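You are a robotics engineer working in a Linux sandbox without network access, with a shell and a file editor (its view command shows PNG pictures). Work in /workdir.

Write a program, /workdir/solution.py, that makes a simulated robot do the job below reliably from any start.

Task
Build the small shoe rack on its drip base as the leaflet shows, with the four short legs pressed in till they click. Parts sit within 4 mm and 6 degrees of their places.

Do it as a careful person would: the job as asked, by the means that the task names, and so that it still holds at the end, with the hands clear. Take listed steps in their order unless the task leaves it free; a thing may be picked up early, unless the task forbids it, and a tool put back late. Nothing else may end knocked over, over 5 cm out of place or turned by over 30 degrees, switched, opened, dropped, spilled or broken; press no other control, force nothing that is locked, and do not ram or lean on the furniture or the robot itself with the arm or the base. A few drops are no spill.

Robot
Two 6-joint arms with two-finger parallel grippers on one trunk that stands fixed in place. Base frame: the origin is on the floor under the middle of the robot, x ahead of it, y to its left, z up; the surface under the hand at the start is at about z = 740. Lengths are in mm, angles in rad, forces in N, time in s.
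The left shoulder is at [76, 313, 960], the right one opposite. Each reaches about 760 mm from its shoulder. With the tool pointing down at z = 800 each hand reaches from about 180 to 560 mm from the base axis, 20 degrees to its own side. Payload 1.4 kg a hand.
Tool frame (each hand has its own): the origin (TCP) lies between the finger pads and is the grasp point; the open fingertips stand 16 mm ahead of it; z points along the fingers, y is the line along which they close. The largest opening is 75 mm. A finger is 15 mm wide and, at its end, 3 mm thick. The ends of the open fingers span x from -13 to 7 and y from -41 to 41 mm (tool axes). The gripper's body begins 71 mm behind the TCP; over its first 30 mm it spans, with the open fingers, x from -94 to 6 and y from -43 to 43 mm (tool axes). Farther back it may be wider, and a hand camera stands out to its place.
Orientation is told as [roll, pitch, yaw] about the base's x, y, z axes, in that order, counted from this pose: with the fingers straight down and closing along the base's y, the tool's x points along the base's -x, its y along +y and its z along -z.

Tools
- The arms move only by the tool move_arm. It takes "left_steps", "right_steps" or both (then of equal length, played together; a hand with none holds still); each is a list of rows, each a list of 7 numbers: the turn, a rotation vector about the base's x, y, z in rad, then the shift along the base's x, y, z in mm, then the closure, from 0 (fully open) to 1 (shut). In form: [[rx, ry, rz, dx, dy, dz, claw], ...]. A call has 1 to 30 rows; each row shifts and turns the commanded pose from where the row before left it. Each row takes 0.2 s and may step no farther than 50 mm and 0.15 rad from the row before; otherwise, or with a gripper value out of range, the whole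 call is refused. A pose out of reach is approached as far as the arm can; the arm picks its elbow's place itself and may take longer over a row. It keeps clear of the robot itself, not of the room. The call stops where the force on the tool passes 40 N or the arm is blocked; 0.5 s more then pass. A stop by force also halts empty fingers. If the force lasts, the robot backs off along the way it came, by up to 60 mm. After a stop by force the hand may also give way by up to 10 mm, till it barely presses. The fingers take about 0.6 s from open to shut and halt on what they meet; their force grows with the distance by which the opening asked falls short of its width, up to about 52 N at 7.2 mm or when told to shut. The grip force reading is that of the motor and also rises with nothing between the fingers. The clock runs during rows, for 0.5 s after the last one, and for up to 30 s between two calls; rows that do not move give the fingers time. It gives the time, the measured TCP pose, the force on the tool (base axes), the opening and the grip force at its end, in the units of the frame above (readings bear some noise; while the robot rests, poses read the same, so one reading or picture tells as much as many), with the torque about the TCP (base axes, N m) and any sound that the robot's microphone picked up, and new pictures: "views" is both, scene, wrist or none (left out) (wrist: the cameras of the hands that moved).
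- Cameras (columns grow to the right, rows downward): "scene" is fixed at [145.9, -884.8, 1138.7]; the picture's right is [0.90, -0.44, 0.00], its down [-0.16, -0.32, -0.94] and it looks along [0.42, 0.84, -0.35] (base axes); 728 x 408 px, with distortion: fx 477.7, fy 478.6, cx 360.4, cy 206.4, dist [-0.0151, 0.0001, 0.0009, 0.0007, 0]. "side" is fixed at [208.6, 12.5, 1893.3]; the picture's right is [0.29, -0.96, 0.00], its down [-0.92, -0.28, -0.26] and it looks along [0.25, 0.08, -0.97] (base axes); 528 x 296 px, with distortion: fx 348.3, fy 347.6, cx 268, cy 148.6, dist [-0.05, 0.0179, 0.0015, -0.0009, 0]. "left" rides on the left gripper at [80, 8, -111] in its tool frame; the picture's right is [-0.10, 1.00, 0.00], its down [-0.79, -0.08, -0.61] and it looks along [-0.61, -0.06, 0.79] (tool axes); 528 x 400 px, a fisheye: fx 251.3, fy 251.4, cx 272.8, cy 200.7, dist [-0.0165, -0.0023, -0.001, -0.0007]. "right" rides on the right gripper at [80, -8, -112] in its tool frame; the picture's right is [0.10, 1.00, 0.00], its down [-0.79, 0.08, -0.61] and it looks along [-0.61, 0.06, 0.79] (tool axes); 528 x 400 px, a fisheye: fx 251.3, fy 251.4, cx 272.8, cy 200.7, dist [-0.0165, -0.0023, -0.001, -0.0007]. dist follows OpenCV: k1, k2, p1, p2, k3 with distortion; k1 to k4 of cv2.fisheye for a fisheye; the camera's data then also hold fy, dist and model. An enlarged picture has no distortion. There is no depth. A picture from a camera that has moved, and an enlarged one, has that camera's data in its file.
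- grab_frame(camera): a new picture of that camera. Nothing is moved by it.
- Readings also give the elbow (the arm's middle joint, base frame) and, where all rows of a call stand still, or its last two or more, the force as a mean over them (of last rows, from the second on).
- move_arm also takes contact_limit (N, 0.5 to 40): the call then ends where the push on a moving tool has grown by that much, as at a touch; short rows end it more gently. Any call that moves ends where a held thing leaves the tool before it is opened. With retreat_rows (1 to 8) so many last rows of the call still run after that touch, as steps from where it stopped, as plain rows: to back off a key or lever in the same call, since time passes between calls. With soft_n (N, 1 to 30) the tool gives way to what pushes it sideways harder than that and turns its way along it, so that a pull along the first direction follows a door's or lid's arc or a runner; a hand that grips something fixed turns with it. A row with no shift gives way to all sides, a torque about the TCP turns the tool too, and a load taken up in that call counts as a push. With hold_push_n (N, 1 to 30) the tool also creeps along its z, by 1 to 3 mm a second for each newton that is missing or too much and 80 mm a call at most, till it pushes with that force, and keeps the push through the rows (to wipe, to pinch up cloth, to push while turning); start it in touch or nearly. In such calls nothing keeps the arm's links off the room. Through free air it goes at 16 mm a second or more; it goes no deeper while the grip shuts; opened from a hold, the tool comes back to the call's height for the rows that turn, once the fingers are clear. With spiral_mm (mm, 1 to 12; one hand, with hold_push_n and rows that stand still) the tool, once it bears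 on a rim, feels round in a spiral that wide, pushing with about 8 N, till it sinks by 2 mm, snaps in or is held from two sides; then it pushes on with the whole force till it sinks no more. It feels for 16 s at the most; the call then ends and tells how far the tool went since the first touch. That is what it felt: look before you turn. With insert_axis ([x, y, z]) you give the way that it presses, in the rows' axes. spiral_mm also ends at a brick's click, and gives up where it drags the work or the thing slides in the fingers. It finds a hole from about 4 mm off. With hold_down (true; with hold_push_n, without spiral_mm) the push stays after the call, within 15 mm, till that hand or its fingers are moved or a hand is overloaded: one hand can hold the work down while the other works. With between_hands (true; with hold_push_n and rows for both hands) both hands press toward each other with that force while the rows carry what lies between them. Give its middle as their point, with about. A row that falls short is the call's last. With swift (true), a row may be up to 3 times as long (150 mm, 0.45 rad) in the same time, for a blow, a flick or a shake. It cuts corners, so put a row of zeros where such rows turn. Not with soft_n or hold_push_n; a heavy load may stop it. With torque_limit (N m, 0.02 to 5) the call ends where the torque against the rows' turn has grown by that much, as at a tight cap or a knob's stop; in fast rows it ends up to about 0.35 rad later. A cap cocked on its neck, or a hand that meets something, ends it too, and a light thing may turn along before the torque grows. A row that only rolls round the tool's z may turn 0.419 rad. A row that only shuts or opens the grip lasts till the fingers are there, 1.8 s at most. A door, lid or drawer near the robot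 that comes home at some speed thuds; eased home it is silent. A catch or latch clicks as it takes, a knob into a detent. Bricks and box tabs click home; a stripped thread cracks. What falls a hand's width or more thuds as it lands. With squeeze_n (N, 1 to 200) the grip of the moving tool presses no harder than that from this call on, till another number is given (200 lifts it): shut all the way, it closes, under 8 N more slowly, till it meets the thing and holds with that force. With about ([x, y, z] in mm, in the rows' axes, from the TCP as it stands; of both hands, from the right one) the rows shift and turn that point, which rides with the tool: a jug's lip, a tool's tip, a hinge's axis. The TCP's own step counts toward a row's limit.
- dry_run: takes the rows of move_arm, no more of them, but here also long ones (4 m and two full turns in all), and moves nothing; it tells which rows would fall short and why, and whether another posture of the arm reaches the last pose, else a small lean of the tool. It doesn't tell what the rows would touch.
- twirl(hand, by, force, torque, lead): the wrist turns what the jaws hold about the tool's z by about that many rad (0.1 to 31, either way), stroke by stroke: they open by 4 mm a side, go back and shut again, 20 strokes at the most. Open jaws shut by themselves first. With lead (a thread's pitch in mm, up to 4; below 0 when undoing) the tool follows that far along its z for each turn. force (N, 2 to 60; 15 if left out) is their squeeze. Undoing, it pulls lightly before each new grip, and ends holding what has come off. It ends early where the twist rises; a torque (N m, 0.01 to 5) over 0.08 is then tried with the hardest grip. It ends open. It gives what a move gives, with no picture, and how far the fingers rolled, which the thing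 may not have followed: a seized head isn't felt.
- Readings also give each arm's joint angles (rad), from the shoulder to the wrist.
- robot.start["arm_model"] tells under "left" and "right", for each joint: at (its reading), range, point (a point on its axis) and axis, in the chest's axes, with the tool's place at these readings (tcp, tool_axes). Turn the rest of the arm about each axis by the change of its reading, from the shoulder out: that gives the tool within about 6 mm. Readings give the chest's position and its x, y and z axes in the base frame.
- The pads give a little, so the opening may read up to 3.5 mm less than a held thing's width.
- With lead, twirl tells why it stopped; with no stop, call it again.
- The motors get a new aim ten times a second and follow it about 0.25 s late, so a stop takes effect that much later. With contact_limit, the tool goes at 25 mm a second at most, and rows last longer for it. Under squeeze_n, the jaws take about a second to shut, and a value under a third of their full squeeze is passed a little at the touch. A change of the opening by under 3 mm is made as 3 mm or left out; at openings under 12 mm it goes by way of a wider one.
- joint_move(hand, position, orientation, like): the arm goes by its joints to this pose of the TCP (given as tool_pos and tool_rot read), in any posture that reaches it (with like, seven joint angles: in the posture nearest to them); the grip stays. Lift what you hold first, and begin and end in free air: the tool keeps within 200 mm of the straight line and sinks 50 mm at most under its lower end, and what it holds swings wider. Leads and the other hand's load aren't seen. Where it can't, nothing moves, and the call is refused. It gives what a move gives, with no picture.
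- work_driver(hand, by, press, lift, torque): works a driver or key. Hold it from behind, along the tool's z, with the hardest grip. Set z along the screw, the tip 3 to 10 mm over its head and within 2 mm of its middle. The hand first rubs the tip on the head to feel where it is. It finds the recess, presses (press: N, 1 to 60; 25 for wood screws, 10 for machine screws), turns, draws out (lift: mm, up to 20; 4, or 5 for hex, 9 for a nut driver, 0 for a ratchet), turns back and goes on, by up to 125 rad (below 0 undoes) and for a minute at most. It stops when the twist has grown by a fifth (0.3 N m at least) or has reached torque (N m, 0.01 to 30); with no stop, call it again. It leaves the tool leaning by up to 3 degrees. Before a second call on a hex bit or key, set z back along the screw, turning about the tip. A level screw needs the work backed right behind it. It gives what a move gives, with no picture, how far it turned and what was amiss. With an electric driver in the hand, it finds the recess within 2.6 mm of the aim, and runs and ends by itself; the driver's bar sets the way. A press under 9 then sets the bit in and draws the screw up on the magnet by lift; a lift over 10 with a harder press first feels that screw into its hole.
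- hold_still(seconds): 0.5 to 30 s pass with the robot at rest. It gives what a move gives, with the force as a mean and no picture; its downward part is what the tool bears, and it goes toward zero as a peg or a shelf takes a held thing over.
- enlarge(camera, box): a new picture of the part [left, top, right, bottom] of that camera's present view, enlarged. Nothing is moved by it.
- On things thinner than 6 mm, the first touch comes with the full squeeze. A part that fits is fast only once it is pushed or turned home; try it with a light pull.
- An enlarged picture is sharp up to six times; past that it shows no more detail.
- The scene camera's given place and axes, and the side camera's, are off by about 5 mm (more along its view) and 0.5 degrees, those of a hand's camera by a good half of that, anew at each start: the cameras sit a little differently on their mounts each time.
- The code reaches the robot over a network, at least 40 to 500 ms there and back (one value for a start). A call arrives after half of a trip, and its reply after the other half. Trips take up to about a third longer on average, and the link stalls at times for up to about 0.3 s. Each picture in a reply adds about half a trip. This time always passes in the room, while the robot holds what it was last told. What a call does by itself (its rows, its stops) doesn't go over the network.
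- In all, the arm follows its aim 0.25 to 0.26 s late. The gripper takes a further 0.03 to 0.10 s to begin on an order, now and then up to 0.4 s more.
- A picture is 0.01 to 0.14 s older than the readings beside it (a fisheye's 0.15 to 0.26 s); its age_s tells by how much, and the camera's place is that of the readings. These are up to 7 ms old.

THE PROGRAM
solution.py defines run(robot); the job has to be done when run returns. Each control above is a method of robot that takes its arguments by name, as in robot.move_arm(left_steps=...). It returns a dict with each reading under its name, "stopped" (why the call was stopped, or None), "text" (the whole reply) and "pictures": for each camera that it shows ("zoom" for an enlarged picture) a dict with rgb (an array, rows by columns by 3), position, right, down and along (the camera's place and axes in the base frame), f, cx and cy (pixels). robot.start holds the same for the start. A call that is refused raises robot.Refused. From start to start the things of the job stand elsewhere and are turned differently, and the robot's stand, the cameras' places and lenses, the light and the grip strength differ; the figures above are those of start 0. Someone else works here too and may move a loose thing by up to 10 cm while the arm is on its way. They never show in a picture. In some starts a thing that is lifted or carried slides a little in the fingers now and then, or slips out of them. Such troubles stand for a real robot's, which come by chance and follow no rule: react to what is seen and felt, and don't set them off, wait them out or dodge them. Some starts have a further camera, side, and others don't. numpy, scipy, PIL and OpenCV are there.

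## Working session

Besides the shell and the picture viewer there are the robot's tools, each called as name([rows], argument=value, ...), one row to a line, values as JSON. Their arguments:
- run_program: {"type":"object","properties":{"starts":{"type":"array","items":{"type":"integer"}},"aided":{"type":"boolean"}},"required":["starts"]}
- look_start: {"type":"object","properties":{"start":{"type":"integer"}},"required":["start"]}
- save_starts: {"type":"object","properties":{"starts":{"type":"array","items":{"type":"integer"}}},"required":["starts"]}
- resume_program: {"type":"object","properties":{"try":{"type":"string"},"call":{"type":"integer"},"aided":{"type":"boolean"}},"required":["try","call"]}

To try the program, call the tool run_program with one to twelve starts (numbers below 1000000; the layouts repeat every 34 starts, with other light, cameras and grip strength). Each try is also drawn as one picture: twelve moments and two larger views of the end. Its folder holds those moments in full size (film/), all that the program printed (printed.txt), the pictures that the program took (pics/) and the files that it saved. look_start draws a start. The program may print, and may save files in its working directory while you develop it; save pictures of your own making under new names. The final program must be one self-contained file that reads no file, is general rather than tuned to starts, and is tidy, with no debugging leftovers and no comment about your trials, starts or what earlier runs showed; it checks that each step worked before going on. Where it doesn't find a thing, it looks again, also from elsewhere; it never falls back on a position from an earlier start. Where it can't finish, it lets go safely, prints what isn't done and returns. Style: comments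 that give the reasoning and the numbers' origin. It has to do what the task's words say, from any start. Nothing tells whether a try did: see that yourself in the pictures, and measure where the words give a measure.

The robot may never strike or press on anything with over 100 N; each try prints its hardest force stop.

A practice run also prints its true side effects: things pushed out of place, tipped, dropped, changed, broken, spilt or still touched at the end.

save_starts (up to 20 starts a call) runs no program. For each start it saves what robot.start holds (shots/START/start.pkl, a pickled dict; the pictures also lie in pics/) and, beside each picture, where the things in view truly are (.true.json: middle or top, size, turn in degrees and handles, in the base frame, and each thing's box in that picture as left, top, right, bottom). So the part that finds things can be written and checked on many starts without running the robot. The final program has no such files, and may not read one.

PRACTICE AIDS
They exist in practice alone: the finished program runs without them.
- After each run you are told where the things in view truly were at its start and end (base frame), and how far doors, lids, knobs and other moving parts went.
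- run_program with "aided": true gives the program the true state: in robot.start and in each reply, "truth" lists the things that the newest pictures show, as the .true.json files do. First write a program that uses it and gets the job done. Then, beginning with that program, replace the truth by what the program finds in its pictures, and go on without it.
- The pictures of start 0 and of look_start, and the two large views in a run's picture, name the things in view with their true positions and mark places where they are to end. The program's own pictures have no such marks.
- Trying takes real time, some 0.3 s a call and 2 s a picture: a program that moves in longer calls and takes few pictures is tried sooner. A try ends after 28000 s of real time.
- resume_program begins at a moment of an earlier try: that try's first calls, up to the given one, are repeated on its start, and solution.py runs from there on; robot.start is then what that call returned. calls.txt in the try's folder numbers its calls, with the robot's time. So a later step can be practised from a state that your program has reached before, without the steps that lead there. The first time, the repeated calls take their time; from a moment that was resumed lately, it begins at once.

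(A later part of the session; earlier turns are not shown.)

```bash
cd /workdir && wc -l src/* dev/*.py && cat src/a_geom.py src/b_shapes.py
```

```text
   175 src/a_geom.py
   286 src/b_shapes.py
   362 src/c_vision.py
   215 src/d_arm.py
   217 src/e_plan.py
   399 src/f_scene.py
   379 src/g_job.py
    13 dev/dbg.py
    90 dev/eng.py
    92 dev/hooks.py
    95 dev/kin.py
    17 dev/lay.py
    36 dev/paper.py
     8 dev/rec.py
    25 dev/replay.py
    96 dev/shp.py
    10 dev/stub_job.py
    23 dev/t1.py
    12 dev/t10.py
    11 dev/t11.py
    15 dev/t12.py
    21 dev/t13.py
     3 dev/t14.py
     6 dev/t15.py
    14 dev/t16.py
    21 dev/t17.py
    15 dev/t18.py
    17 dev/t19.py
    41 dev/t2.py
    20 dev/t20.py
    16 dev/t21.py
    14 dev/t22.py
    15 dev/t23.py
    14 dev/t24.py
    10 dev/t25.py
    12 dev/t26.py
    20 dev/t27.py
    32 dev/t28.py
    19 dev/t29.py
    17 dev/t3.py
    15 dev/t30.py
     7 dev/t31.py
     9 dev/t32.py
     9 dev/t33.py
    30 dev/t4.py
    37 dev/t5.py
    37 dev/t6.py
    23 dev/t7.py
    22 dev/t8.py
     5 dev/t9.py
    24 dev/wrap.py
  3121 total
import itertools
import cv2
import numpy as np
from scipy.sparse.csgraph import dijkstra
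from scipy.spatial.distance import cdist
from scipy.spatial.transform import Rotation

# ------------------------------------------------------------------------------------------------
# Poses: 4 x 4 matrices, in mm and rad. A twist is a small change: [shift, turn] in a thing's axes.
# ------------------------------------------------------------------------------------------------
DEG = np.pi / 180
EX, EY, EZ = np.eye(3)
DOWN = np.diag([-1.0, 1.0, -1.0])  # the tool's axes with the fingers straight down
TABLE = 740.0                      # height of the table top, from the robot's description


def rot_x(a):
    return np.array([[1, 0, 0], [0, np.cos(a), -np.sin(a)], [0, np.sin(a), np.cos(a)]])


def rot_y(a):
    return np.array([[np.cos(a), 0, np.sin(a)], [0, 1, 0], [-np.sin(a), 0, np.cos(a)]])


def rot_z(a):
    return np.array([[np.cos(a), -np.sin(a), 0], [np.sin(a), np.cos(a), 0], [0, 0, 1]])


def turn(vector):
    return Rotation.from_rotvec(np.array(vector, float)).as_matrix()


def turn_vector(R):
    return Rotation.from_matrix(R).as_rotvec()


def pose(R=None, p=None):
    T = np.eye(4)
    if R is not None:
        T[:3, :3] = R
    if p is not None:
        T[:3, 3] = p
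    return T


def shift(x, y, z):
    return pose(p=[x, y, z])


def on_table(x, y, yaw):
    return pose(rot_z(yaw), [x, y, TABLE])


def inv(T):
    return pose(T[:3, :3].T, -T[:3, :3].T @ T[:3, 3])


def apply(T, points):
    return np.asarray(points, float) @ T[:3, :3].T + T[:3, 3]


def twist(v):
    return pose(turn(v[3:]), v[:3])


def untwist(T):
    return np.r_[T[:3, 3], turn_vector(T[:3, :3])]


def moved(T, v):
    """Poses shifted by v[:3] and turned by v[3:] about their own origins, both in the robot's axes."""
    T = T.copy()
    T[..., :3, :3] = turn(v[..., 3:]) @ T[..., :3, :3]
    T[..., :3, 3] += v[..., :3]
    return T


def way(A, B):
    """The v for which moved(A, v) is B."""
    return np.r_[B[:3, 3] - A[:3, 3], turn_vector(B[:3, :3] @ A[:3, :3].T)]


def raised(T, height):
    return shift(0, 0, height) @ T


def norm(v):
    return np.linalg.norm(v, axis=-1)


def unit(v):
    v = np.asarray(v, float)
    return v / (norm(v)[..., None] + 1e-12)


def yaw_of(T):
    return np.arctan2(T[1, 0], T[0, 0])


def wrap(a, period=2 * np.pi):
    return (a + period / 2) % period - period / 2


def spread(x, y, z, rx, ry, rz):
    """Standard deviations of a twist, given in mm and degrees. A zero holds that part fixed."""
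    return np.array([x, y, z, rx * DEG, ry * DEG, rz * DEG])


def aim(yaw, tilt, roll=0.0):
    """Tool axes: the fingers lean by tilt toward the heading yaw, and by roll across it."""
    return rot_z(yaw) @ rot_y(-tilt) @ rot_x(roll) @ DOWN


# ------------------------------------------------------------------------------------------------
# The arm. Link lengths and ranges are those of robot.start["arm_model"]. Joint order here: yaw,
# shoulder, elbow, wrist pitch, wrist yaw, roll, with the same signs on both arms.
# ------------------------------------------------------------------------------------------------
SIDE = {"left": 1, "right": -1}
UPPER_ARM, FOREARM, FOREARM_RISE = 264.0, np.hypot(245, 60), np.arctan2(60, 245)
JOINT_AXES = 2, 1, 1, 1, 0, 2
JOINT_LOW = np.array([-2.58, -1.536, FOREARM_RISE + 0.25, -1.536, -1.536, -2.059])  # elbow kept bent
JOINT_HIGH = np.array([2.58, 2.059, 3.054, 1.536, 1.536, 2.059])


def arm_foot(side):
    return np.array([60.0, 300.0 * SIDE[side], 960.0])


def arm_frames(q, side):
    """Frames of the six joints and, last, of the tool, for one set of joint angles or a stack."""
    places = arm_foot(side), [20, 0, 0], [0, 0, UPPER_ARM], [245, 0, 60], [0, 0, -74], [0, 0, 0]
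    angles, links = q - np.array([0, 0, 1, 1, 0, 0]) * np.pi / 2, []
    for k, (place, axis) in enumerate(zip(places, JOINT_AXES)):
        link, i, j = np.tile(shift(*place), angles.shape[:-1] + (1, 1)), (axis + 1) % 3, (axis + 2) % 3
        link[..., i, i] = link[..., j, j] = np.cos(angles[..., k])
        link[..., j, i], link[..., i, j] = np.sin(angles[..., k]), -np.sin(angles[..., k])
        links.append(link)
    return list(itertools.accumulate(links + [pose(DOWN, [-44, 0, -166.3])], np.matmul))


def jacobian(frames):
    """The tool's shift and turn (rows) for one rad of each joint (columns)."""
    axes = np.stack([F[..., :3, k] for F, k in zip(frames, JOINT_AXES)], -1)
    levers = np.stack([frames[-1][..., :3, 3] - F[..., :3, 3] for F in frames[:6]], -1)
    return np.concatenate([np.cross(axes, levers, axis=-2), axes], -2)


def forward(q, side):
    return arm_frames(q, side)[-1]


def inverse(T, side):
    """Joint angles for one tool pose or a stack of them. Out of reach, the elbow comes out straight."""
    x, z = T[..., :3, 0], T[..., :3, 2]
    wrist = T[..., :3, 3] - 166.3 * z - 44 * x - arm_foot(side)
    yaw = np.arctan2(wrist[..., 1], wrist[..., 0])
    c, s = np.cos(yaw), np.sin(yaw)
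    z_out, z_across = c * z[..., 0] + s * z[..., 1], c * z[..., 1] - s * z[..., 0]
    x_out, x_across = c * x[..., 0] + s * x[..., 1], c * x[..., 1] - s * x[..., 0]
    wrist_yaw = np.arcsin(np.clip(z_across, -1, 1))
    pitch = np.arctan2(-z_out, -z[..., 2])
    cp, sp = np.cos(pitch), np.sin(pitch)
    roll = np.arctan2(-np.cos(wrist_yaw) * x_across - np.sin(wrist_yaw) * (sp * x_out + cp * x[..., 2]),
                      sp * x[..., 2] - cp * x_out)
    out, up = np.hypot(wrist[..., 0], wrist[..., 1]) - 20 + 74 * sp, wrist[..., 2] + 74 * cp
    bend = np.arccos(np.clip((out**2 + up**2 - UPPER_ARM**2 - FOREARM**2) / (2 * UPPER_ARM * FOREARM), -1, 1))
    shoulder = np.arctan2(out, up) - np.arctan2(FOREARM * np.sin(bend), UPPER_ARM + FOREARM * np.cos(bend))
    elbow = bend + FOREARM_RISE
    return np.stack([yaw, shoulder, elbow, pitch + np.pi - shoulder - elbow, wrist_yaw, roll], -1)


def read_pose(reply, side):
    roll, pitch, yaw = reply[side + "_tool_rot"]
    return pose(rot_z(yaw) @ rot_y(pitch) @ rot_x(roll) @ DOWN, reply[side + "_tool_pos"])


# ------------------------------------------------------------------------------------------------
# Shapes. Overall sizes are the parts' stated ones; the details were measured in enlarged pictures.
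# ------------------------------------------------------------------------------------------------
SOCKET_X, SOCKET_Y = 155.0, 70.0   # sockets of the base, from its middle; bars and handles span 2 x 70
BOSS_TOP = 28.0
LEG, POST, PEG_R = 60.0, 130.0, 6.0
BAR_HEIGHT, POCKET_FLOOR, POCKET_PITCH = 44.0, 24.0, 40.0
ROD, ROD_R, ROD_PITCH = 317.0, 5.0, 38.0
HOOP_TOP, HOOP_R, HOOP_BEND, HOOP_PEG = 67.0, 7.3, 20.0, 24.0
HOLDER_TOP, HOLDER_FLOOR = 22.0, 6.0
HOLDER_ROWS = {"leg": -90.0, "post": 90.0, "handle": (-35.0, 30.0)}


class Shape:
    """A thing as sample points on its edges (to fit pictures) and as solids (to hide and to hit).

    A sample holds: place, direction of the edge, radius (0 for a sharp edge; else the place lies on
    the axis of a tube and the sign picks one of its two outlines), length in mm, weight.
    """

    def __init__(self):
        self.edges, self.tubes, self.boxes = np.zeros((0, 9)), np.zeros((0, 7)), np.zeros((0, 2, 3))

    def _add(self, places, directions, radius, length, weight):
        n = len(places)
        rows = np.c_[places, np.broadcast_to(directions, (n, 3)), np.tile([radius, length, weight], (n, 1))]
        self.edges = np.r_[self.edges, rows]

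    def line(self, a, b, n, weight=1.0, radius=0.0):
        a, b = np.array(a, float), np.array(b, float)
        self._add(a + np.outer((np.arange(n) + 0.5) / n, b - a), unit(b - a), radius, norm(b - a) / n, weight)

    def ring(self, middle, radius, n, weight=1.0, axes=(EX, EY)):
        t = np.arange(n) * 2 * np.pi / n
        self._add(np.array(middle) + radius * np.c_[np.cos(t), np.sin(t)] @ axes,
                  np.c_[-np.sin(t), np.cos(t)] @ axes, 0, 2 * np.pi * radius / n, weight)

    def tube(self, a, b, radius, n, weight=1.0, short=0.0):
        """The solid ends `short` before b, so that it doesn't hide the mouth of a socket there."""
        for sign in (1, -1):
            self.line(a, b, n, weight, sign * radius)
        self.tubes = np.r_[self.tubes, [np.r_[a, b - short * unit(np.subtract(b, a)), radius]]]

    def box(self, a, b):
        self.boxes = np.r_[self.boxes, [[np.minimum(a, b), np.maximum(a, b)]]]

    def finish(self, balls=()):
        """Adds the bounds, and balls (x, y, z, radius) that stand for the thing while it is carried."""
        ends = self.tubes[:, :6].reshape(-1, 2, 3)
        pad = self.tubes[:, None, 6:] * np.sqrt(1 - unit(ends[:, 1:] - ends[:, :1]) ** 2)
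        corners = np.r_[ends - pad, ends + pad, self.boxes].reshape(-1, 3)
        self.low, self.high = corners.min(0), corners.max(0)
        self.balls = np.array([np.r_[a + (b - a) * along / norm(b - a), r] for (a, b), r in zip(ends, self.tubes[:, 6])
                               for along in np.linspace(min(r, norm(b - a) / 2), max(norm(b - a) - r, norm(b - a) / 2),
                                                        1 + int(norm(b - a) / 12))] + list(balls))
        return self

    def outline(self, eye):
        """The samples' places as seen from eye: a tube's outline depends on the line of sight."""
        place, along, radius = self.edges[:, :3], self.edges[:, 3:6], self.edges[:, 6:7]
        out = eye - place
        out -= along * (out * along).sum(1, keepdims=True)
        sine = np.minimum(abs(radius) / (norm(out)[:, None] + 1e-9), 1)
        out = unit(out)
        return place + abs(radius) * sine * out + radius * np.sqrt(1 - sine**2) * np.cross(along, out)

    def hides(self, eye, points, skin=0.3):
        """Which points lie behind the solids, shrunk by skin so that they don't hide their own edges."""
        hidden = np.zeros(len(points), bool)
        reach, rays = norm(points - eye) - 0.8, unit(points - eye) + 1e-9
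        a, b = (self.low - eye) / rays, (self.high - eye) / rays
        near = np.maximum(np.minimum(a, b).max(1), 0) < np.minimum(np.maximum(a, b).min(1), reach)
        reach, rays = reach[near, None], rays[near]
        a, b = (self.boxes[:, 0] + skin - eye) / rays[:, None], (self.boxes[:, 1] - skin - eye) / rays[:, None]
        hit = (np.maximum(np.minimum(a, b).max(2), 0) < np.minimum(np.maximum(a, b).min(2), reach)).any(1)
        axis, start = self.tubes[:, 3:6] - self.tubes[:, :3], eye - self.tubes[:, :3]
        length, axis = norm(axis), unit(axis)
        height, slope = (start * axis).sum(1), rays @ axis.T
        A, B = 1 - slope**2 + 1e-9, rays @ start.T - height * slope
        root = B * B - A * ((start**2).sum(1) - height**2 - (self.tubes[:, 6] - skin) ** 2)
        root = np.sqrt(np.maximum(root, 0))
        a, b = (skin - height) / slope, (length - skin - height) / slope
        enter, leave = np.maximum((-B - root) / A, np.minimum(a, b)), np.minimum((root - B) / A, np.maximum(a, b))
        hidden[near] = hit | (np.maximum(enter, 0) < np.minimum(leave, reach)).any(1)
        return hidden

    def distance(self, points):
        """Distance of each point from the solids; below zero inside."""
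        q = np.maximum(self.boxes[:, 0] - points[:, None], points[:, None] - self.boxes[:, 1])
        to_boxes = norm(np.maximum(q, 0)) + np.minimum(q.max(2), 0)
        axis, start = self.tubes[:, 3:6] - self.tubes[:, :3], points[:, None] - self.tubes[:, :3]
        length, height = norm(axis), (start * unit(axis)).sum(2)
        out = np.sqrt(np.maximum((start**2).sum(2) - height**2, 0)) - self.tubes[:, 6]
        over = np.maximum(-height, height - length)
        to_tubes = np.hypot(np.maximum(out, 0), np.maximum(over, 0)) + np.minimum(np.maximum(out, over), 0)
        return np.c_[to_boxes, to_tubes].min(1)


def base_shape(rim=14.0, wall=5.0, floor=8.0, inset=0.4, boss=12.0, hole=6.3, cone=7.9, sink=1.2):
    """Origin under the middle, x along the long side."""
    s, X, Y = Shape(), 180 - inset, 95 - inset
    s.box([-X, -Y, 0], [X, Y, floor])
    for k in (-1, 1):
        s.box([-X, k * Y, 0], [X, k * (Y - wall), rim - 1])
        s.box([k * X, -Y, 0], [k * (X - wall), Y, rim - 1])
        for d, z, weight in ((0, inset, 1), (0, rim, 1), (wall, rim, 0.3)):
            s.line([d - X, k * (Y - d), z], [X - d, k * (Y - d), z], 44, weight)
            s.line([k * (X - d), d - Y, z], [k * (X - d), Y - d, z], 26, weight)
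        for y in (-SOCKET_Y, SOCKET_Y):
            x = k * SOCKET_X
            s.tube([x, y, floor], [x, y, BOSS_TOP], boss, 5, 0.6, short=3)
            s.ring([x, y, BOSS_TOP], boss, 20, 0.8)
            s.ring([x, y, BOSS_TOP], cone, 14, 0.3)
            s.ring([x, y, BOSS_TOP - sink], hole, 14)
    return s.finish()


def bar_shape(tube=11.0, half=11.0, end=62.0, under=12.3, teeth=36.5, wall_top=35.0, wall=-5.7, gap=5.4,
              hole=6.6, sink=2.8, cone=9.3):
    """Origin under the middle, y along the bar; the three pockets open toward +x."""
    s, floor = Shape(), POCKET_FLOOR
    for y in (-SOCKET_Y, SOCKET_Y):
        s.tube([0, y, 0], [0, y, BAR_HEIGHT], tube, 12, short=4)
        s.ring([0, y, 0], tube, 20)
        s.ring([0, y, BAR_HEIGHT], tube, 20)
        s.ring([0, y, BAR_HEIGHT], cone, 14, 0.2)
        s.ring([0, y, BAR_HEIGHT - sink], hole, 14, 0.8)
    s.box([-half, -end, under], [half, end, floor])
    s.box([-half, -end, floor], [wall, end, wall_top])
    for x, z in ((half, under), (-half, under), (-half, wall_top)):
        s.line([x, -end, z], [x, end, z], 26)
    sides = [-end]
    for y in (-POCKET_PITCH, 0, POCKET_PITCH):
        sides += [y - gap, y + gap]
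        for x, z in ((half, floor), (wall, wall_top)):
            s.line([x, y - gap, z], [x, y + gap, z], 3, 0.6)
        for k in (-gap, gap):
            s.line([half, y + k, floor], [half, y + k, teeth - 2], 3, 0.5)
            s.line([half, y + k, teeth - 2], [wall, y + k, teeth - 2], 4, 0.5)
    sides.append(end)
    for a, b in zip(sides[::2], sides[1::2]):  # the teeth between the pockets, with 2 mm chamfers
        s.box([wall, a, floor], [half, b, teeth - 2])
        s.box([wall, a + 2, floor], [half, b - 2, teeth])
        s.line([half, a + 2, teeth], [half, b - 2, teeth], 5)
    return s.finish([[0, y, floor, 13] for y in np.linspace(-52, 52, 9)])


def peg_shape(length):
    """A leg or a post: origin at the lower end, z along it. Its ends have 1 mm chamfers."""
    s = Shape()
    s.tube([0, 0, 0.5], [0, 0, length - 0.5], PEG_R, int(length / 3))
    for z in (0.5, length - 0.5):
        s.ring([0, 0, z], PEG_R - 0.1, 16)
    return s.finish()


def rod_shape():
    """Origin in the middle, y along it."""
    s = Shape()
    s.tube([0, -ROD / 2, 0], [0, ROD / 2, 0], ROD_R, 50)
    for k in (-1, 1):
        s.ring([0, k * (ROD / 2 - 0.4), 0], ROD_R - 0.1, 18, 1.5, axes=(EX, EZ))
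    return s.finish()


def handle_shape():
    """Origin midway between the lower ends of its two pegs, y along the grip."""
    s, t = Shape(), np.linspace(0, np.pi / 2, 7)
    for k in (-1, 1):
        y = k * SOCKET_Y
        s.tube([0, y, 0.5], [0, y, HOOP_PEG], PEG_R, 8)
        s.ring([0, y, 0.5], PEG_R - 0.1, 14)
        s.ring([0, y, HOOP_PEG], HOOP_R, 10, 0.3)
        s.tube([0, y, HOOP_PEG], [0, y, HOOP_TOP - HOOP_BEND], HOOP_R, 7)
        bend = np.c_[0 * t, y - k * HOOP_BEND * (1 - np.cos(t)), HOOP_TOP - HOOP_BEND * (1 - np.sin(t))]
        for a, b in zip(bend, bend[1:]):
            s.tube(a, b, HOOP_R, 1)
    s.tube([0, HOOP_BEND - SOCKET_Y, HOOP_TOP], [0, SOCKET_Y - HOOP_BEND, HOOP_TOP], HOOP_R, 24)
    return s.finish()


def holder_shape(X=115.0, Y=95.0):
    """The wooden block with legs, handles and posts. Origin under the middle, +x toward the posts."""
    s = Shape()
    s.box([-X, -Y, 0], [X, Y, HOLDER_TOP])
    for k in (-1, 1):
        for z, weight in ((0, 0.4), (HOLDER_TOP, 0.8)):
            s.line([-X, k * Y, z], [X, k * Y, z], 30, weight)
            s.line([k * X, -Y, z], [k * X, Y, z], 26, weight)
    return s.finish()


def card_shape(left=310.3, right=-109.7, low=-46.0, high=256.0, w=64.8, h=34.0):
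    """The leaflet's A3 card, facing -x. The origin is the middle of its dark picture, 2 w wide and 2 h high."""
    s = Shape()
    s.box([0, right, low], [10, left, high])
    for y, z, n in (((left, right), (low, high), 30), ((w, -w), (-h, h), 14)):
        for k in (0, 1):
            s.line([0, y[k], z[0]], [0, y[k], z[1]], n, 0.6)
            s.line([0, y[0], z[k]], [0, y[1], z[k]], n, 0.6)
    return s.finish()


def block_shape(*boxes):
    """Room that the hands keep out of; it has no edges to fit."""
    s = Shape()
    for low, high in boxes:
        s.box(low, high)
    return s.finish()


# One finger as cross-sections in the tool's axes: z, least x, most x, thickness from the pad outward.
FINGER = np.array([[16.5, -1.8, 5.2, 3.45], [0, -17.5, 5.5, 6.2], [-11, -24.1, 6, 7.7], [-20, -29.7, 6, 11.35],
                   [-40, -43.4, 6, 19.7], [-55, -68, 6, 25.5], [-63, -88, 6, 28]])
# The camera in the tool's axes, as the start's pictures report it.
MOUNT = {"left": pose(turn([-0.4965, -0.5477, 1.6016]), [80.0, 7.8, -111.8]),
         "right": pose(turn([-0.5336, -0.4839, 1.4154]), [80.0, -7.8, -111.8])}


def finger_sections(z):
    return [np.interp(-z, -FINGER[:, 0], FINGER[:, k]) for k in (1, 2, 3)]


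class HandShape(Shape):
    """The gripper at a given opening, in the tool's axes. Its edges are the fingers' outlines."""

    def __init__(self, opening):
        super().__init__()
        self.half = opening / 2
        for k in (-1, 1):
            z, back, front, thick = FINGER[:5].T
            outer, inner = np.c_[front, k * (self.half + thick), z], np.c_[back, k * self.half + 0 * z, z]
            for chain in (outer, inner):
                for a, b in zip(chain, chain[1:]):
                    self.line(a, b, int(norm(b - a) / 2))
            self.line(outer[0], outer[0] * [1, 0, 1] + [0, k * self.half, 0], 4, 3)

    def hides(self, eye, points, skin=1.5):
        """Rays are tried against the cross-sections, grown by skin, and against the body behind them."""
        z = np.r_[np.arange(17.5, -62, -3.5), -64, -72, -82, -94, -104]
        back, front, thick = finger_sections(z)
        share = (z - eye[2]) / (points[:, 2:] - eye[2] + 1e-9)
        x, y = eye[0] + share * (points[:, :1] - eye[0]), abs(eye[1] + share * (points[:, 1:2] - eye[1]))
        finger = (x > back - skin) & (y > self.half - skin) & (y < self.half + thick + skin)
        body = (z < -63) & (x > -96) & (y < max(self.half + 30, 48))
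        return ((finger | body) & (x < front + skin) & (share > 0) & (share < 1)).any(1)


class Balls:
    """An arm as the other arm's camera sees it."""

    def __init__(self, balls):
        self.middles, self.radii = balls[:, :3], balls[:, 3] + 2.5  # closes the gaps between the balls

    def hides(self, eye, points):
        along = unit(points - eye) @ (self.middles - eye).T
        beside = ((self.middles - eye) ** 2).sum(1) - along**2
        return ((beside < self.radii**2) & (along > 0) & (along < norm(points - eye)[:, None] + self.radii)).any(1)


def hand_balls(opening):
    """The fingers, the gripper's body, the camera on its stick and the wrist as balls: x, y, z, radius."""
    balls = []
    for z in (13.5, 8, 2, -5, -13, -22, -33, -45, -56):
        back, front, thick = finger_sections(z)
        r = max(thick / 2, 3.0)
        for x in np.linspace(back + r, front - r, 2 if z > 0 else 3):
            balls += [[x, k * (opening + thick) / 2, z, r] for k in (-1, 1)]
    balls += [[-78, k * (opening / 2 + 14), -60, 13] for k in (-1, 1)]
    balls += [[x, y, -80, 19] for x in (-78, -44, -10) for y in (-32, 0, 32)]
    balls += [[x, 0, -122, 8] for x in (10, 30, 50, 66)] + [[87, k * 5, -120, 18] for k in (-1, 1)]
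    return np.array(balls + [[-44, 0, -122, 38], [-44, 0, -166, 44]], float)


UPPER_ARM_BALLS = np.array([[0, 0, 0, 55], [0, 0, 70, 42], [0, 0, 130, 42], [0, 0, 195, 42]], float)
FOREARM_BALLS = np.array([[0, 0, 0, 52], [60, 0, 55, 42], [120, 0, 60, 40], [180, 0, 60, 40], [245, 0, 60, 50]], float)
WRIST_BALLS = np.array([[46, 0, -74, 38], [78, 0, -74, 39], [42, 0, -30, 36]], float)  # the motor that stands out there
LINKS = len(UPPER_ARM_BALLS) + len(FOREARM_BALLS) + len(WRIST_BALLS)
SHAPES = {"base": base_shape(), "bar": bar_shape(), "leg": peg_shape(LEG), "post": peg_shape(POST),
          "rod": rod_shape(), "handle": handle_shape(), "holder": holder_shape(), "card": card_shape(),
          "leaflet": block_shape(([-20, -110, 0], [185, 310, 5])),  # the foot on which the card leans back
          # the rods' rest: two notched cross-bars on a spine, with y along the rods
          "rest": block_shape(([-116, 98, 0], [116, 122, 19]), ([-116, -122, 0], [116, -98, 19]),
                              ([-12, -110, 0], [12, 110, 8]))}
WIDTH = {"base": 24.0, "bar": 22.0, "leg": 12.0, "post": 12.0, "rod": 10.0, "handle": 14.6}  # where they are gripped
```

```bash
cd /workdir && cat src/c_vision.py
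```

```text
# ------------------------------------------------------------------------------------------------
# Seeing: the shapes' edges are fitted to the pictures' edges.
# ------------------------------------------------------------------------------------------------
class Body:
    """A thing with a pose in its parent's axes (in the robot's, with no parent).

    Fits move `rel`, held toward `home` by the standard deviations in `sigma`.
    """

    def __init__(self, kind, shape=None, parent=None, rel=None, sigma=None):
        self.kind, self.shape, self.facing = kind, shape, 0.0  # how sure it is which way a bar faces
        self.put(parent, np.eye(4) if rel is None else rel, np.zeros(6) if sigma is None else sigma)

    def put(self, parent, rel, sigma):
        self.parent, self.rel, self.home, self.sigma = parent, rel.copy(), rel.copy(), sigma

    @property
    def pose(self):
        return self.rel if self.parent is None else self.parent.pose @ self.rel

    def chain(self):
        return [self] + ([] if self.parent is None else self.parent.chain())

    def corners(self):
        return apply(self.pose, list(itertools.product(*zip(self.shape.low, self.shape.high))))


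def hidden(eye, points, bodies):
    result = np.zeros(len(points), bool)
    for body in bodies:
        back = inv(body.pose)
        result[~result] = body.shape.hides(apply(back, eye), apply(back, points[~result]))
    return result


class View:
    """One picture, the body that stands for its camera, and the bodies that may hide things from it."""
    NOISE = 1.2   # grey levels per pixel: weaker slopes are grain
    CLEAR = 4.0   # a slope of this size counts as half a sure edge

    def __init__(self, picture, eye, screens=list):
        self.lens, self.eye, self.screens = picture, eye, screens
        self.image = cv2.GaussianBlur(picture["rgb"].astype(np.float32), (0, 0), 0.7)
        self.model = picture.get("model")
        self.focal = np.array([picture["f"], picture.get("fy", picture["f"])])
        self.middle = np.array([picture["cx"], picture["cy"]])
        self.size = np.array(self.image.shape[1::-1])
        self.maps = {}

    def pixels(self, c):
        """Pixel places of points given in the camera's axes."""
        if self.model == "fisheye":
            off = np.hypot(c[..., 0], c[..., 1]) + 1e-9
            angle = np.arctan2(off, c[..., 2])
            flat = c[..., :2] * (angle * np.polyval(np.r_[self.lens["dist"][::-1], 1], angle**2) / off)[..., None]
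        else:
            flat = c[..., :2] / np.maximum(c[..., 2:], 1e-3)
        return flat * self.focal + self.middle

    def rays(self, pixels):
        flat = (pixels - self.middle) / self.focal
        if self.model != "fisheye":
            return unit(np.c_[flat, np.ones(len(flat))])
        angle = bent = norm(flat) + 1e-9
        for _ in range(5):
            angle = bent / np.polyval(np.r_[self.lens["dist"][::-1], 1], angle**2)
        return np.c_[flat * (np.sin(angle) / bent)[:, None], np.cos(angle)]

    def shows(self, c, pixels, border=3):
        inside = ((pixels > border) & (pixels < self.size - 1 - border)).all(-1) & (c[..., 2] > 10)
        if self.model == "fisheye":  # outside about 1.03 focal lengths the picture is black
            inside &= norm((pixels - self.middle) / self.focal) < 1.02
        return inside

    def sees(self, points, but=()):
        """Which of these points the picture shows. The bodies in `but` count as clear."""
        eye = self.eye.pose
        c = apply(inv(eye), points)
        seen = self.shows(c, self.pixels(c))
        seen[seen] = ~hidden(eye[:3, 3], points[seen], [b for b in self.screens() if b not in but])
        return seen

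    def edges_across(self, pixels, normals, reach):
        """Offsets (px) and sureness of the clearest edges along each normal."""
        steps = np.arange(-reach - 2, reach + 3)[None, :, None]
        line = pixels[:, None] + steps * normals[:, None]
        along = (normals[:, ::-1] * [-1, 1])[:, None]
        colour = np.mean([cv2.remap(self.image, (line + k * along).astype(np.float32), None, cv2.INTER_LINEAR,
                                    borderMode=cv2.BORDER_REPLICATE) for k in (-2, -1, 0, 1, 2)], 0)
        slope = norm(colour[:, 2:] - colour[:, :-2]) / 2
        a, b, c = slope[:, :-2], slope[:, 1:-1], slope[:, 2:]
        peak = np.where((b >= a) & (b > c), np.maximum(b - self.NOISE, 0), 0)
        offset = np.arange(-reach, reach + 1) + 0.5 * (a - c) / np.minimum(a - 2 * b + c, -1e-6)
        best = np.argsort(-peak, 1)[:, :3 + reach // 6]
        peak = np.take_along_axis(peak, best, 1)
        return np.take_along_axis(offset, best, 1) * (peak > 0), peak / (peak + self.CLEAR)

    def edge_score(self, pixels, normals, blur):
        """How much of an edge across these normals lies within about `blur` px of these places."""
        if blur not in self.maps:
            gx, gy = (cv2.Sobel(self.image, -1, *d, scale=1 / 8) for d in ((1, 0), (0, 1)))
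            xx, xy, yy = (gx * gx).sum(2), (gx * gy).sum(2), (gy * gy).sum(2)
            way, slope = 0.5 * np.arctan2(2 * xy, xx - yy), np.maximum(np.sqrt(xx + yy) - self.NOISE, 0)
            sure = slope / (slope + 2 * self.CLEAR)
            disc = cv2.getStructuringElement(cv2.MORPH_ELLIPSE, (2 * (blur // 2) + 1,) * 2)
            self.maps[blur] = np.array([cv2.GaussianBlur(cv2.dilate(
                sure * np.maximum(np.cos(2 * (way - k * np.pi / 8)), 0) ** 4, disc), (0, 0), blur / 2)
                for k in range(8)], np.float32)
        way = np.round(np.arctan2(normals[..., 1], normals[..., 0]) * 8 / np.pi).astype(int) % 8
        at = np.clip(pixels + 0.5, 0, self.size - 1).astype(int)
        return self.maps[blur][way, at[..., 1], at[..., 0]]


class Samples:
    """The edge samples of some bodies that a view should show, with all hidden ones left out."""

    def __init__(self, view, bodies):
        self.view, self.bodies = view, bodies
        eye, parts = view.eye.pose, []
        for body in bodies:
            T = body.pose
            place = body.shape.outline(apply(inv(T), eye[:3, 3]))
            parts.append(np.c_[apply(T, place), body.shape.edges[:, 3:6] @ T[:3, :3].T, place,
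                               body.shape.edges[:, 7:], np.full(len(place), len(parts))])
        rows = np.concatenate(parts)
        rows = rows[view.sees(rows[:, :3])]
        c = apply(inv(eye), rows[:, :3])
        self.local, self.owner, self.pixels = rows[:, 6:9], rows[:, 11].astype(int), view.pixels(c)
        along = (view.pixels(c + 0.05 * rows[:, 3:6] @ eye[:3, :3]) - self.pixels) / 0.05
        self.normals = unit(along)[:, ::-1] * [-1, 1]
        # Samples closer together than 5 px see the same piece of edge and share its weight.
        self.weight = rows[:, 10] * np.minimum(norm(along) * rows[:, 9] / 5, 1)

    def motion(self, free):
        """Pixel places now, and their change with the twists of the free bodies (n x 2 x 6 each)."""
        world = np.zeros((len(self.local), 3))
        for k, body in enumerate(self.bodies):
            world[self.owner == k] = apply(body.pose, self.local[self.owner == k])
        eye = self.view.eye.pose
        c = apply(inv(eye), world)
        pixels = self.view.pixels(c)
        by_shift = np.stack([self.view.pixels(c + 0.01 * row) - pixels for row in eye[:3, :3]], 2) / 0.01
        blocks = []
        for body in free:
            T = body.pose
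            rides = np.array([body in b.chain() for b in self.bodies], float)[self.owner]
            sign = (rides - (body in self.view.eye.chain()))[:, None, None]
            by_turn = np.cross((world - T[:3, 3])[:, None], by_shift)
            blocks.append(sign * np.concatenate([by_shift @ T[:3, :3], by_turn @ T[:3, :3]], 2) * body.sigma)
        return pixels, np.concatenate(blocks, 2)


def strain(free):
    """How far the bodies lie from their homes, in standard deviations."""
    return np.concatenate([untwist(inv(b.home) @ b.rel) / np.where(b.sigma > 0, b.sigma, np.inf) for b in free])


def nudge(free, step):
    for body, part in zip(free, step.reshape(-1, 6)):
        body.rel = body.rel @ twist(part * body.sigma)


def refine(sets, free, reach, widths):
    """Gauss-Newton steps that draw each sample to the edges near it, with a shrinking catch width (px).

    Returns the information matrix of the free twists, in units of their standard deviations.
    """
    found = []
    for s in sets:
        pixels = s.motion(free)[0]
        found.append((pixels, *s.view.edges_across(pixels, s.normals, reach)))
    for width in widths:
        H, g = np.eye(6 * len(free)), -strain(free)
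        for s, (start, offset, sure) in zip(sets, found):
            pixels, J = s.motion(free)
            J = (J * s.normals[:, :, None]).sum(1)
            miss = offset - ((pixels - start) * s.normals).sum(1)[:, None]
            pull = sure * np.exp(-0.5 * (miss / width) ** 2)
            total = pull.sum(1) + 0.05
            weight = s.weight * pull.max(1) / max(width, 1.0) ** 2
            H += J.T @ (J * weight[:, None])
            g += J.T @ (weight * (pull * miss).sum(1) / total)
        nudge(free, np.linalg.solve(H, g))
    return H


def agreement(sets, within=1.0):
    """For each body: the weight of its samples that lie on an edge, and the weight of all of them."""
    result = {}
    for s in sets:
        offset, sure = s.view.edges_across(s.motion(s.bodies[:1])[0], s.normals, 2)
        hit = (np.minimum(3 * sure, 1) * np.exp(-0.5 * (offset / within) ** 2)).max(1) * s.weight
        for k, body in enumerate(s.bodies):
            result[body] = result.get(body, 0) + np.array([hit[s.owner == k].sum(), s.weight[s.owner == k].sum()])
    return result


def tally(views, bodies):
    """The weight of all the bodies' samples that lie on an edge, and the weight of all of them."""
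    return sum(agreement(samples(views, bodies)).values(), np.zeros(2))


def search(samples, free, tries=3, blur=3, limit=3.0):
    """Starting points for a fit: the best places on a grid over the three ways in which the free
    bodies, within `limit` standard deviations, move the samples the most."""
    pixels, J = samples.motion(free)
    keep = np.argsort(-samples.weight * np.random.default_rng(0).random(len(pixels)))[:350]
    pixels, J, normals, weight = pixels[keep], J[keep], samples.normals[keep], samples.weight[keep]
    across = (J * normals[:, :, None]).sum(1) * np.sqrt(weight / weight.sum())[:, None]
    size, ways = np.linalg.svd(across, full_matrices=False)[1:]
    counts = np.minimum(np.ceil(limit * size[:3] / (0.6 * blur)), [20, 16, 6]).astype(int)
    grid = np.array(list(itertools.product(*(np.linspace(-limit, limit, 2 * n + 1) * (n > 0) for n in counts))))
    grid = grid[norm(grid) <= limit * 1.1]
    moves = (J @ ways[:3].T).astype(np.float32)
    score = np.concatenate([
        samples.view.edge_score(pixels + np.einsum("nij,gj->gni", moves, part), normals, blur) @ weight
        for part in np.array_split(grid, 1 + len(grid) // 1000)])
    score *= np.exp(-0.015 * (grid**2).sum(1))
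    starts = []
    for _ in range(min(tries, len(grid))):
        best = grid[score.argmax()]
        starts.append(best @ ways[:3])
        score[norm((grid - best) * size[:3]) < 1.5 * blur] = -1
    return starts


def scatter(sets, free, count=100, catch=5.0):
    """Parallel edges can hold a fit in a wrong place. This starts many fits at once, on a linear model,
    from places about `catch` px around the present one, and gives the step to the best of them."""
    rng, parts = np.random.default_rng(0), []
    for s in sets:
        pixels, J = s.motion(free)
        keep = np.argsort(-s.weight * rng.random(len(pixels)))[:400]
        offset, sure = s.view.edges_across(pixels[keep], s.normals[keep], 22)
        parts.append(((J * s.normals[:, :, None]).sum(1)[keep], offset, np.minimum(3 * sure, 1), s.weight[keep]))
    J, offset, sure, weight = (np.concatenate(part).astype(np.float32) for part in zip(*parts))
    now, one = strain(free), np.eye(6 * len(free))
    room = np.linalg.inv(one / 1.5**2 + J.T @ (J * weight[:, None]) / weight.sum() / catch**2)
    steps = rng.normal(size=(count, len(one))) @ np.linalg.cholesky(room).T * np.linspace(0, 1, count)[:, None] ** 0.3
    for width in (3.0, 2.2, 1.6, 1.2, 1.0, 1.0, None):
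        miss = offset - (steps @ J.T).astype(np.float32)[..., None]
        pull = sure * np.exp(-0.5 * (miss / (width or 1.0)) ** 2)
        hold = weight * pull.max(2)
        if width is None:
            return steps[np.argmax(hold.sum(1) - ((now + steps) ** 2).sum(1))]
        g = (hold * (pull * miss).sum(2) / (pull.sum(2) + 0.05)) @ J / width**2 - now - steps
        steps = steps + np.linalg.solve(one + (J.T * hold[:, None]) @ J / width**2, g[..., None])[..., 0]


def samples(views, bodies):
    return [s for s in (Samples(view, bodies) for view in views if bodies) if len(s.weight) > 5]


def merit(sets, free):
    return sum(hit for hit, _ in agreement(sets).values()) - (strain(free) ** 2).sum()


def locate(views, bodies, free, tries=3, blur=3, rounds=2):
    """Moves the free bodies so that the edges of `bodies` fit the views. Returns the information matrix."""
    seen = samples(views, bodies)
    if seen and tries:
        begin, results = [b.rel for b in free], []
        for start in [np.zeros(6 * len(free))] + search(max(seen, key=lambda s: s.weight.sum()), free, tries, blur):
            nudge(free, start)
            refine(seen, free, 2 * blur + 1, (blur, 0.8 * blur, 0.6 * blur, 0.4 * blur, 1.0))
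            results.append((merit(seen, free), [b.rel for b in free]))
            for body, rel in zip(free, begin):
                body.rel = rel
        for body, rel in zip(free, max(results, key=lambda r: r[0])[1]):
            body.rel = rel
        seen = samples(views, bodies)
    for _ in range(rounds if seen else 0):
        nudge(free, scatter(seen, free))
        refine(seen, free, 4, (1.5, 1.2))
    return refine(samples(views, bodies), free, 3, (1.2, 1.0, 0.8, 0.8))


# ------------------------------------------------------------------------------------------------
# Finding: a thing that stands anywhere on the table is first sought by its colour.
# ------------------------------------------------------------------------------------------------
STUFF = {"base": 0, "bar": 1, "handle": 1, "rod": 2, "card": 3}  # blue, black, steel, white; upright steel mirrors wood
CELL = 4.0  # mm between the places that are tried


def stuff_map(view, stuff, but=()):
    """Whether each pixel looks like that stuff (+1) or not (-1); 0 where a known thing shows.

    Light and colour cast vary, so colours are taken as log ratios to the table's wood, the warmest stuff
    there. On that scale paper is 0.4 brighter, the base 0.35 darker and black parts 1.1; grey is 0.4 to 0.5
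    cooler and the base 0.6.
    """
    eye, (width, height) = view.eye.pose, view.size
    rays = view.rays(np.mgrid[1:height:3, 1:width:3][::-1].reshape(2, -1).T) @ eye[:3, :3].T
    floor = eye[:3, 3] + rays * (eye[2, 3] - TABLE - 1) / np.maximum(-rays[:, 2:], 0.05)
    free = view.sees(floor, but) & (rays[:, 2] < -0.05)
    colour = np.log(view.image + 6)
    bright, cool = colour.mean(2), colour[..., 2] - colour[..., 0]
    table = np.c_[bright[1::3, 1::3].ravel(), cool[1::3, 1::3].ravel()][free & (norm(floor[:, :2] - [560, 0]) < 480)]
    if len(table) < 100:
        return np.zeros((height, width), np.float32)
    wood = np.median(table[table[:, 1] < np.median(table[:, 1])], 0)
    black, grey = np.clip((wood[0] - bright - 0.4) / 0.4, 0, 1), np.clip((cool - wood[1] - 0.12) / 0.25, 0, 1)
    dim, light = np.clip((wood[0] - bright + 0.2) / 0.2, 0, 1), np.clip((bright - wood[0]) / 0.3, -1, 1)
    like = (grey * (1 - black / 2) * dim, black, grey * (1 - black), (1 + grey * light) / 2)[stuff]
    free = cv2.resize(free.reshape(len(range(1, height, 3)), -1).astype(np.float32), (width, height))
    return ((2 * like - 1) * free).astype(np.float32)


def marks(bodies):
    """Points inside the bodies and just beside them, on a few levels: x, y, z, weight."""
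    if bodies[0].kind == "card":  # the white around its dark picture, and that picture
        white = [[0, y, z] for y in range(-66, 67, 12) for z in (-40, 58)]
        white += [[0, y, z] for y in (-90, -76, 76, 90) for z in (-26, 8, 26)]
        dark = [[0, y, z] for y in range(-56, 57, 16) for z in (-26, 8, 26)]
        return np.concatenate([np.c_[apply(bodies[0].pose, part), np.full(len(part), sign / len(part) / 2)]
                               for part, sign in ((white, 1), (dark, -1))])
    rng, rows = np.random.default_rng(0), []
    corners = np.concatenate([body.corners() for body in bodies])
    points = rng.uniform(corners.min(0) - [18, 18, 0], corners.max(0) + [18, 18, 0], (12000, 3))

    def gaps():
        return np.min([b.shape.distance(apply(inv(b.pose), points)) for b in bodies], 0)

    points[:, 2] = rng.choice(np.percentile(points[gaps() < -2, 2], [20, 50, 80]), len(points))
    gap = gaps()
    for part, sign in ((points[gap < -2], 1), (points[(gap > 8) & (gap < 18)], -1)):
        chosen, apart = [], np.full(len(part), np.inf)
        for _ in range(40 + 10 * len(bodies)):  # evenly spread, so that the ends get their share
            chosen.append(part[apart.argmax()])
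            apart = np.minimum(apart, norm(part - chosen[-1]))
        rows.append(np.c_[chosen, np.full(len(chosen), sign / len(chosen) / 2)])
    return np.concatenate(rows)


def scan(view, family, region, count):
    """The best shifts (within the region: least and most x, y) and turns for a thing that stands at the
    origin, with what stands in it. Returns (score, pose) pairs; a score of 1 means that every mark fits."""
    coloured = [b for b in family if b.kind in STUFF]
    if not coloured:
        return []
    points, votes = marks(coloured), stuff_map(view, STUFF[coloured[0].kind], family)
    size = norm(points[:, :2]).max()
    pad, (n, m) = int(size / CELL) + 2, (np.ptp(region, axis=0) / CELL).astype(int)
    x, y = np.mgrid[-pad:n + pad, -pad:m + pad] * CELL + np.reshape(region[0], (2, 1, 1))
    planes, peaks = {}, []
    for z in set(points[:, 2]):
        c = apply(inv(view.eye.pose), np.stack([x, y, 0 * x + z], -1))
        planes[z] = cv2.remap(votes, view.pixels(c).astype(np.float32), None, cv2.INTER_LINEAR)
    for yaw in np.linspace(0, 2 * np.pi, 2 * int(np.pi * size / (1.6 * CELL)), endpoint=False):
        score = np.zeros((n, m), np.float32)
        for (i, j), p in zip(np.round(points[:, :3] @ rot_z(yaw)[:2].T / CELL).astype(int) + pad, points):
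            cv2.scaleAdd(planes[p[2]][i:i + n, j:j + m], p[3], score, score)
        for i, j in np.argwhere((score > 0.3) & (score == cv2.dilate(score, np.ones((9, 9))))):
            peaks.append((score[i, j], x[i + pad, j + pad], y[i + pad, j + pad], yaw))
    peaks, best = np.array(sorted(peaks, reverse=True)).reshape(-1, 4), []
    while len(peaks) and len(best) < count:
        score, px, py, yaw = peaks[0]
        best.append((score, pose(rot_z(yaw), [px, py, 0])))
        turned = abs(wrap(peaks[:, 3] - yaw, 2 * np.pi if family[0].kind in ("holder", "leaflet") else np.pi))
        peaks = peaks[(norm(peaks[:, 1:3] - [px, py]) > 26) | (turned > 25 * DEG)]
    return best
```

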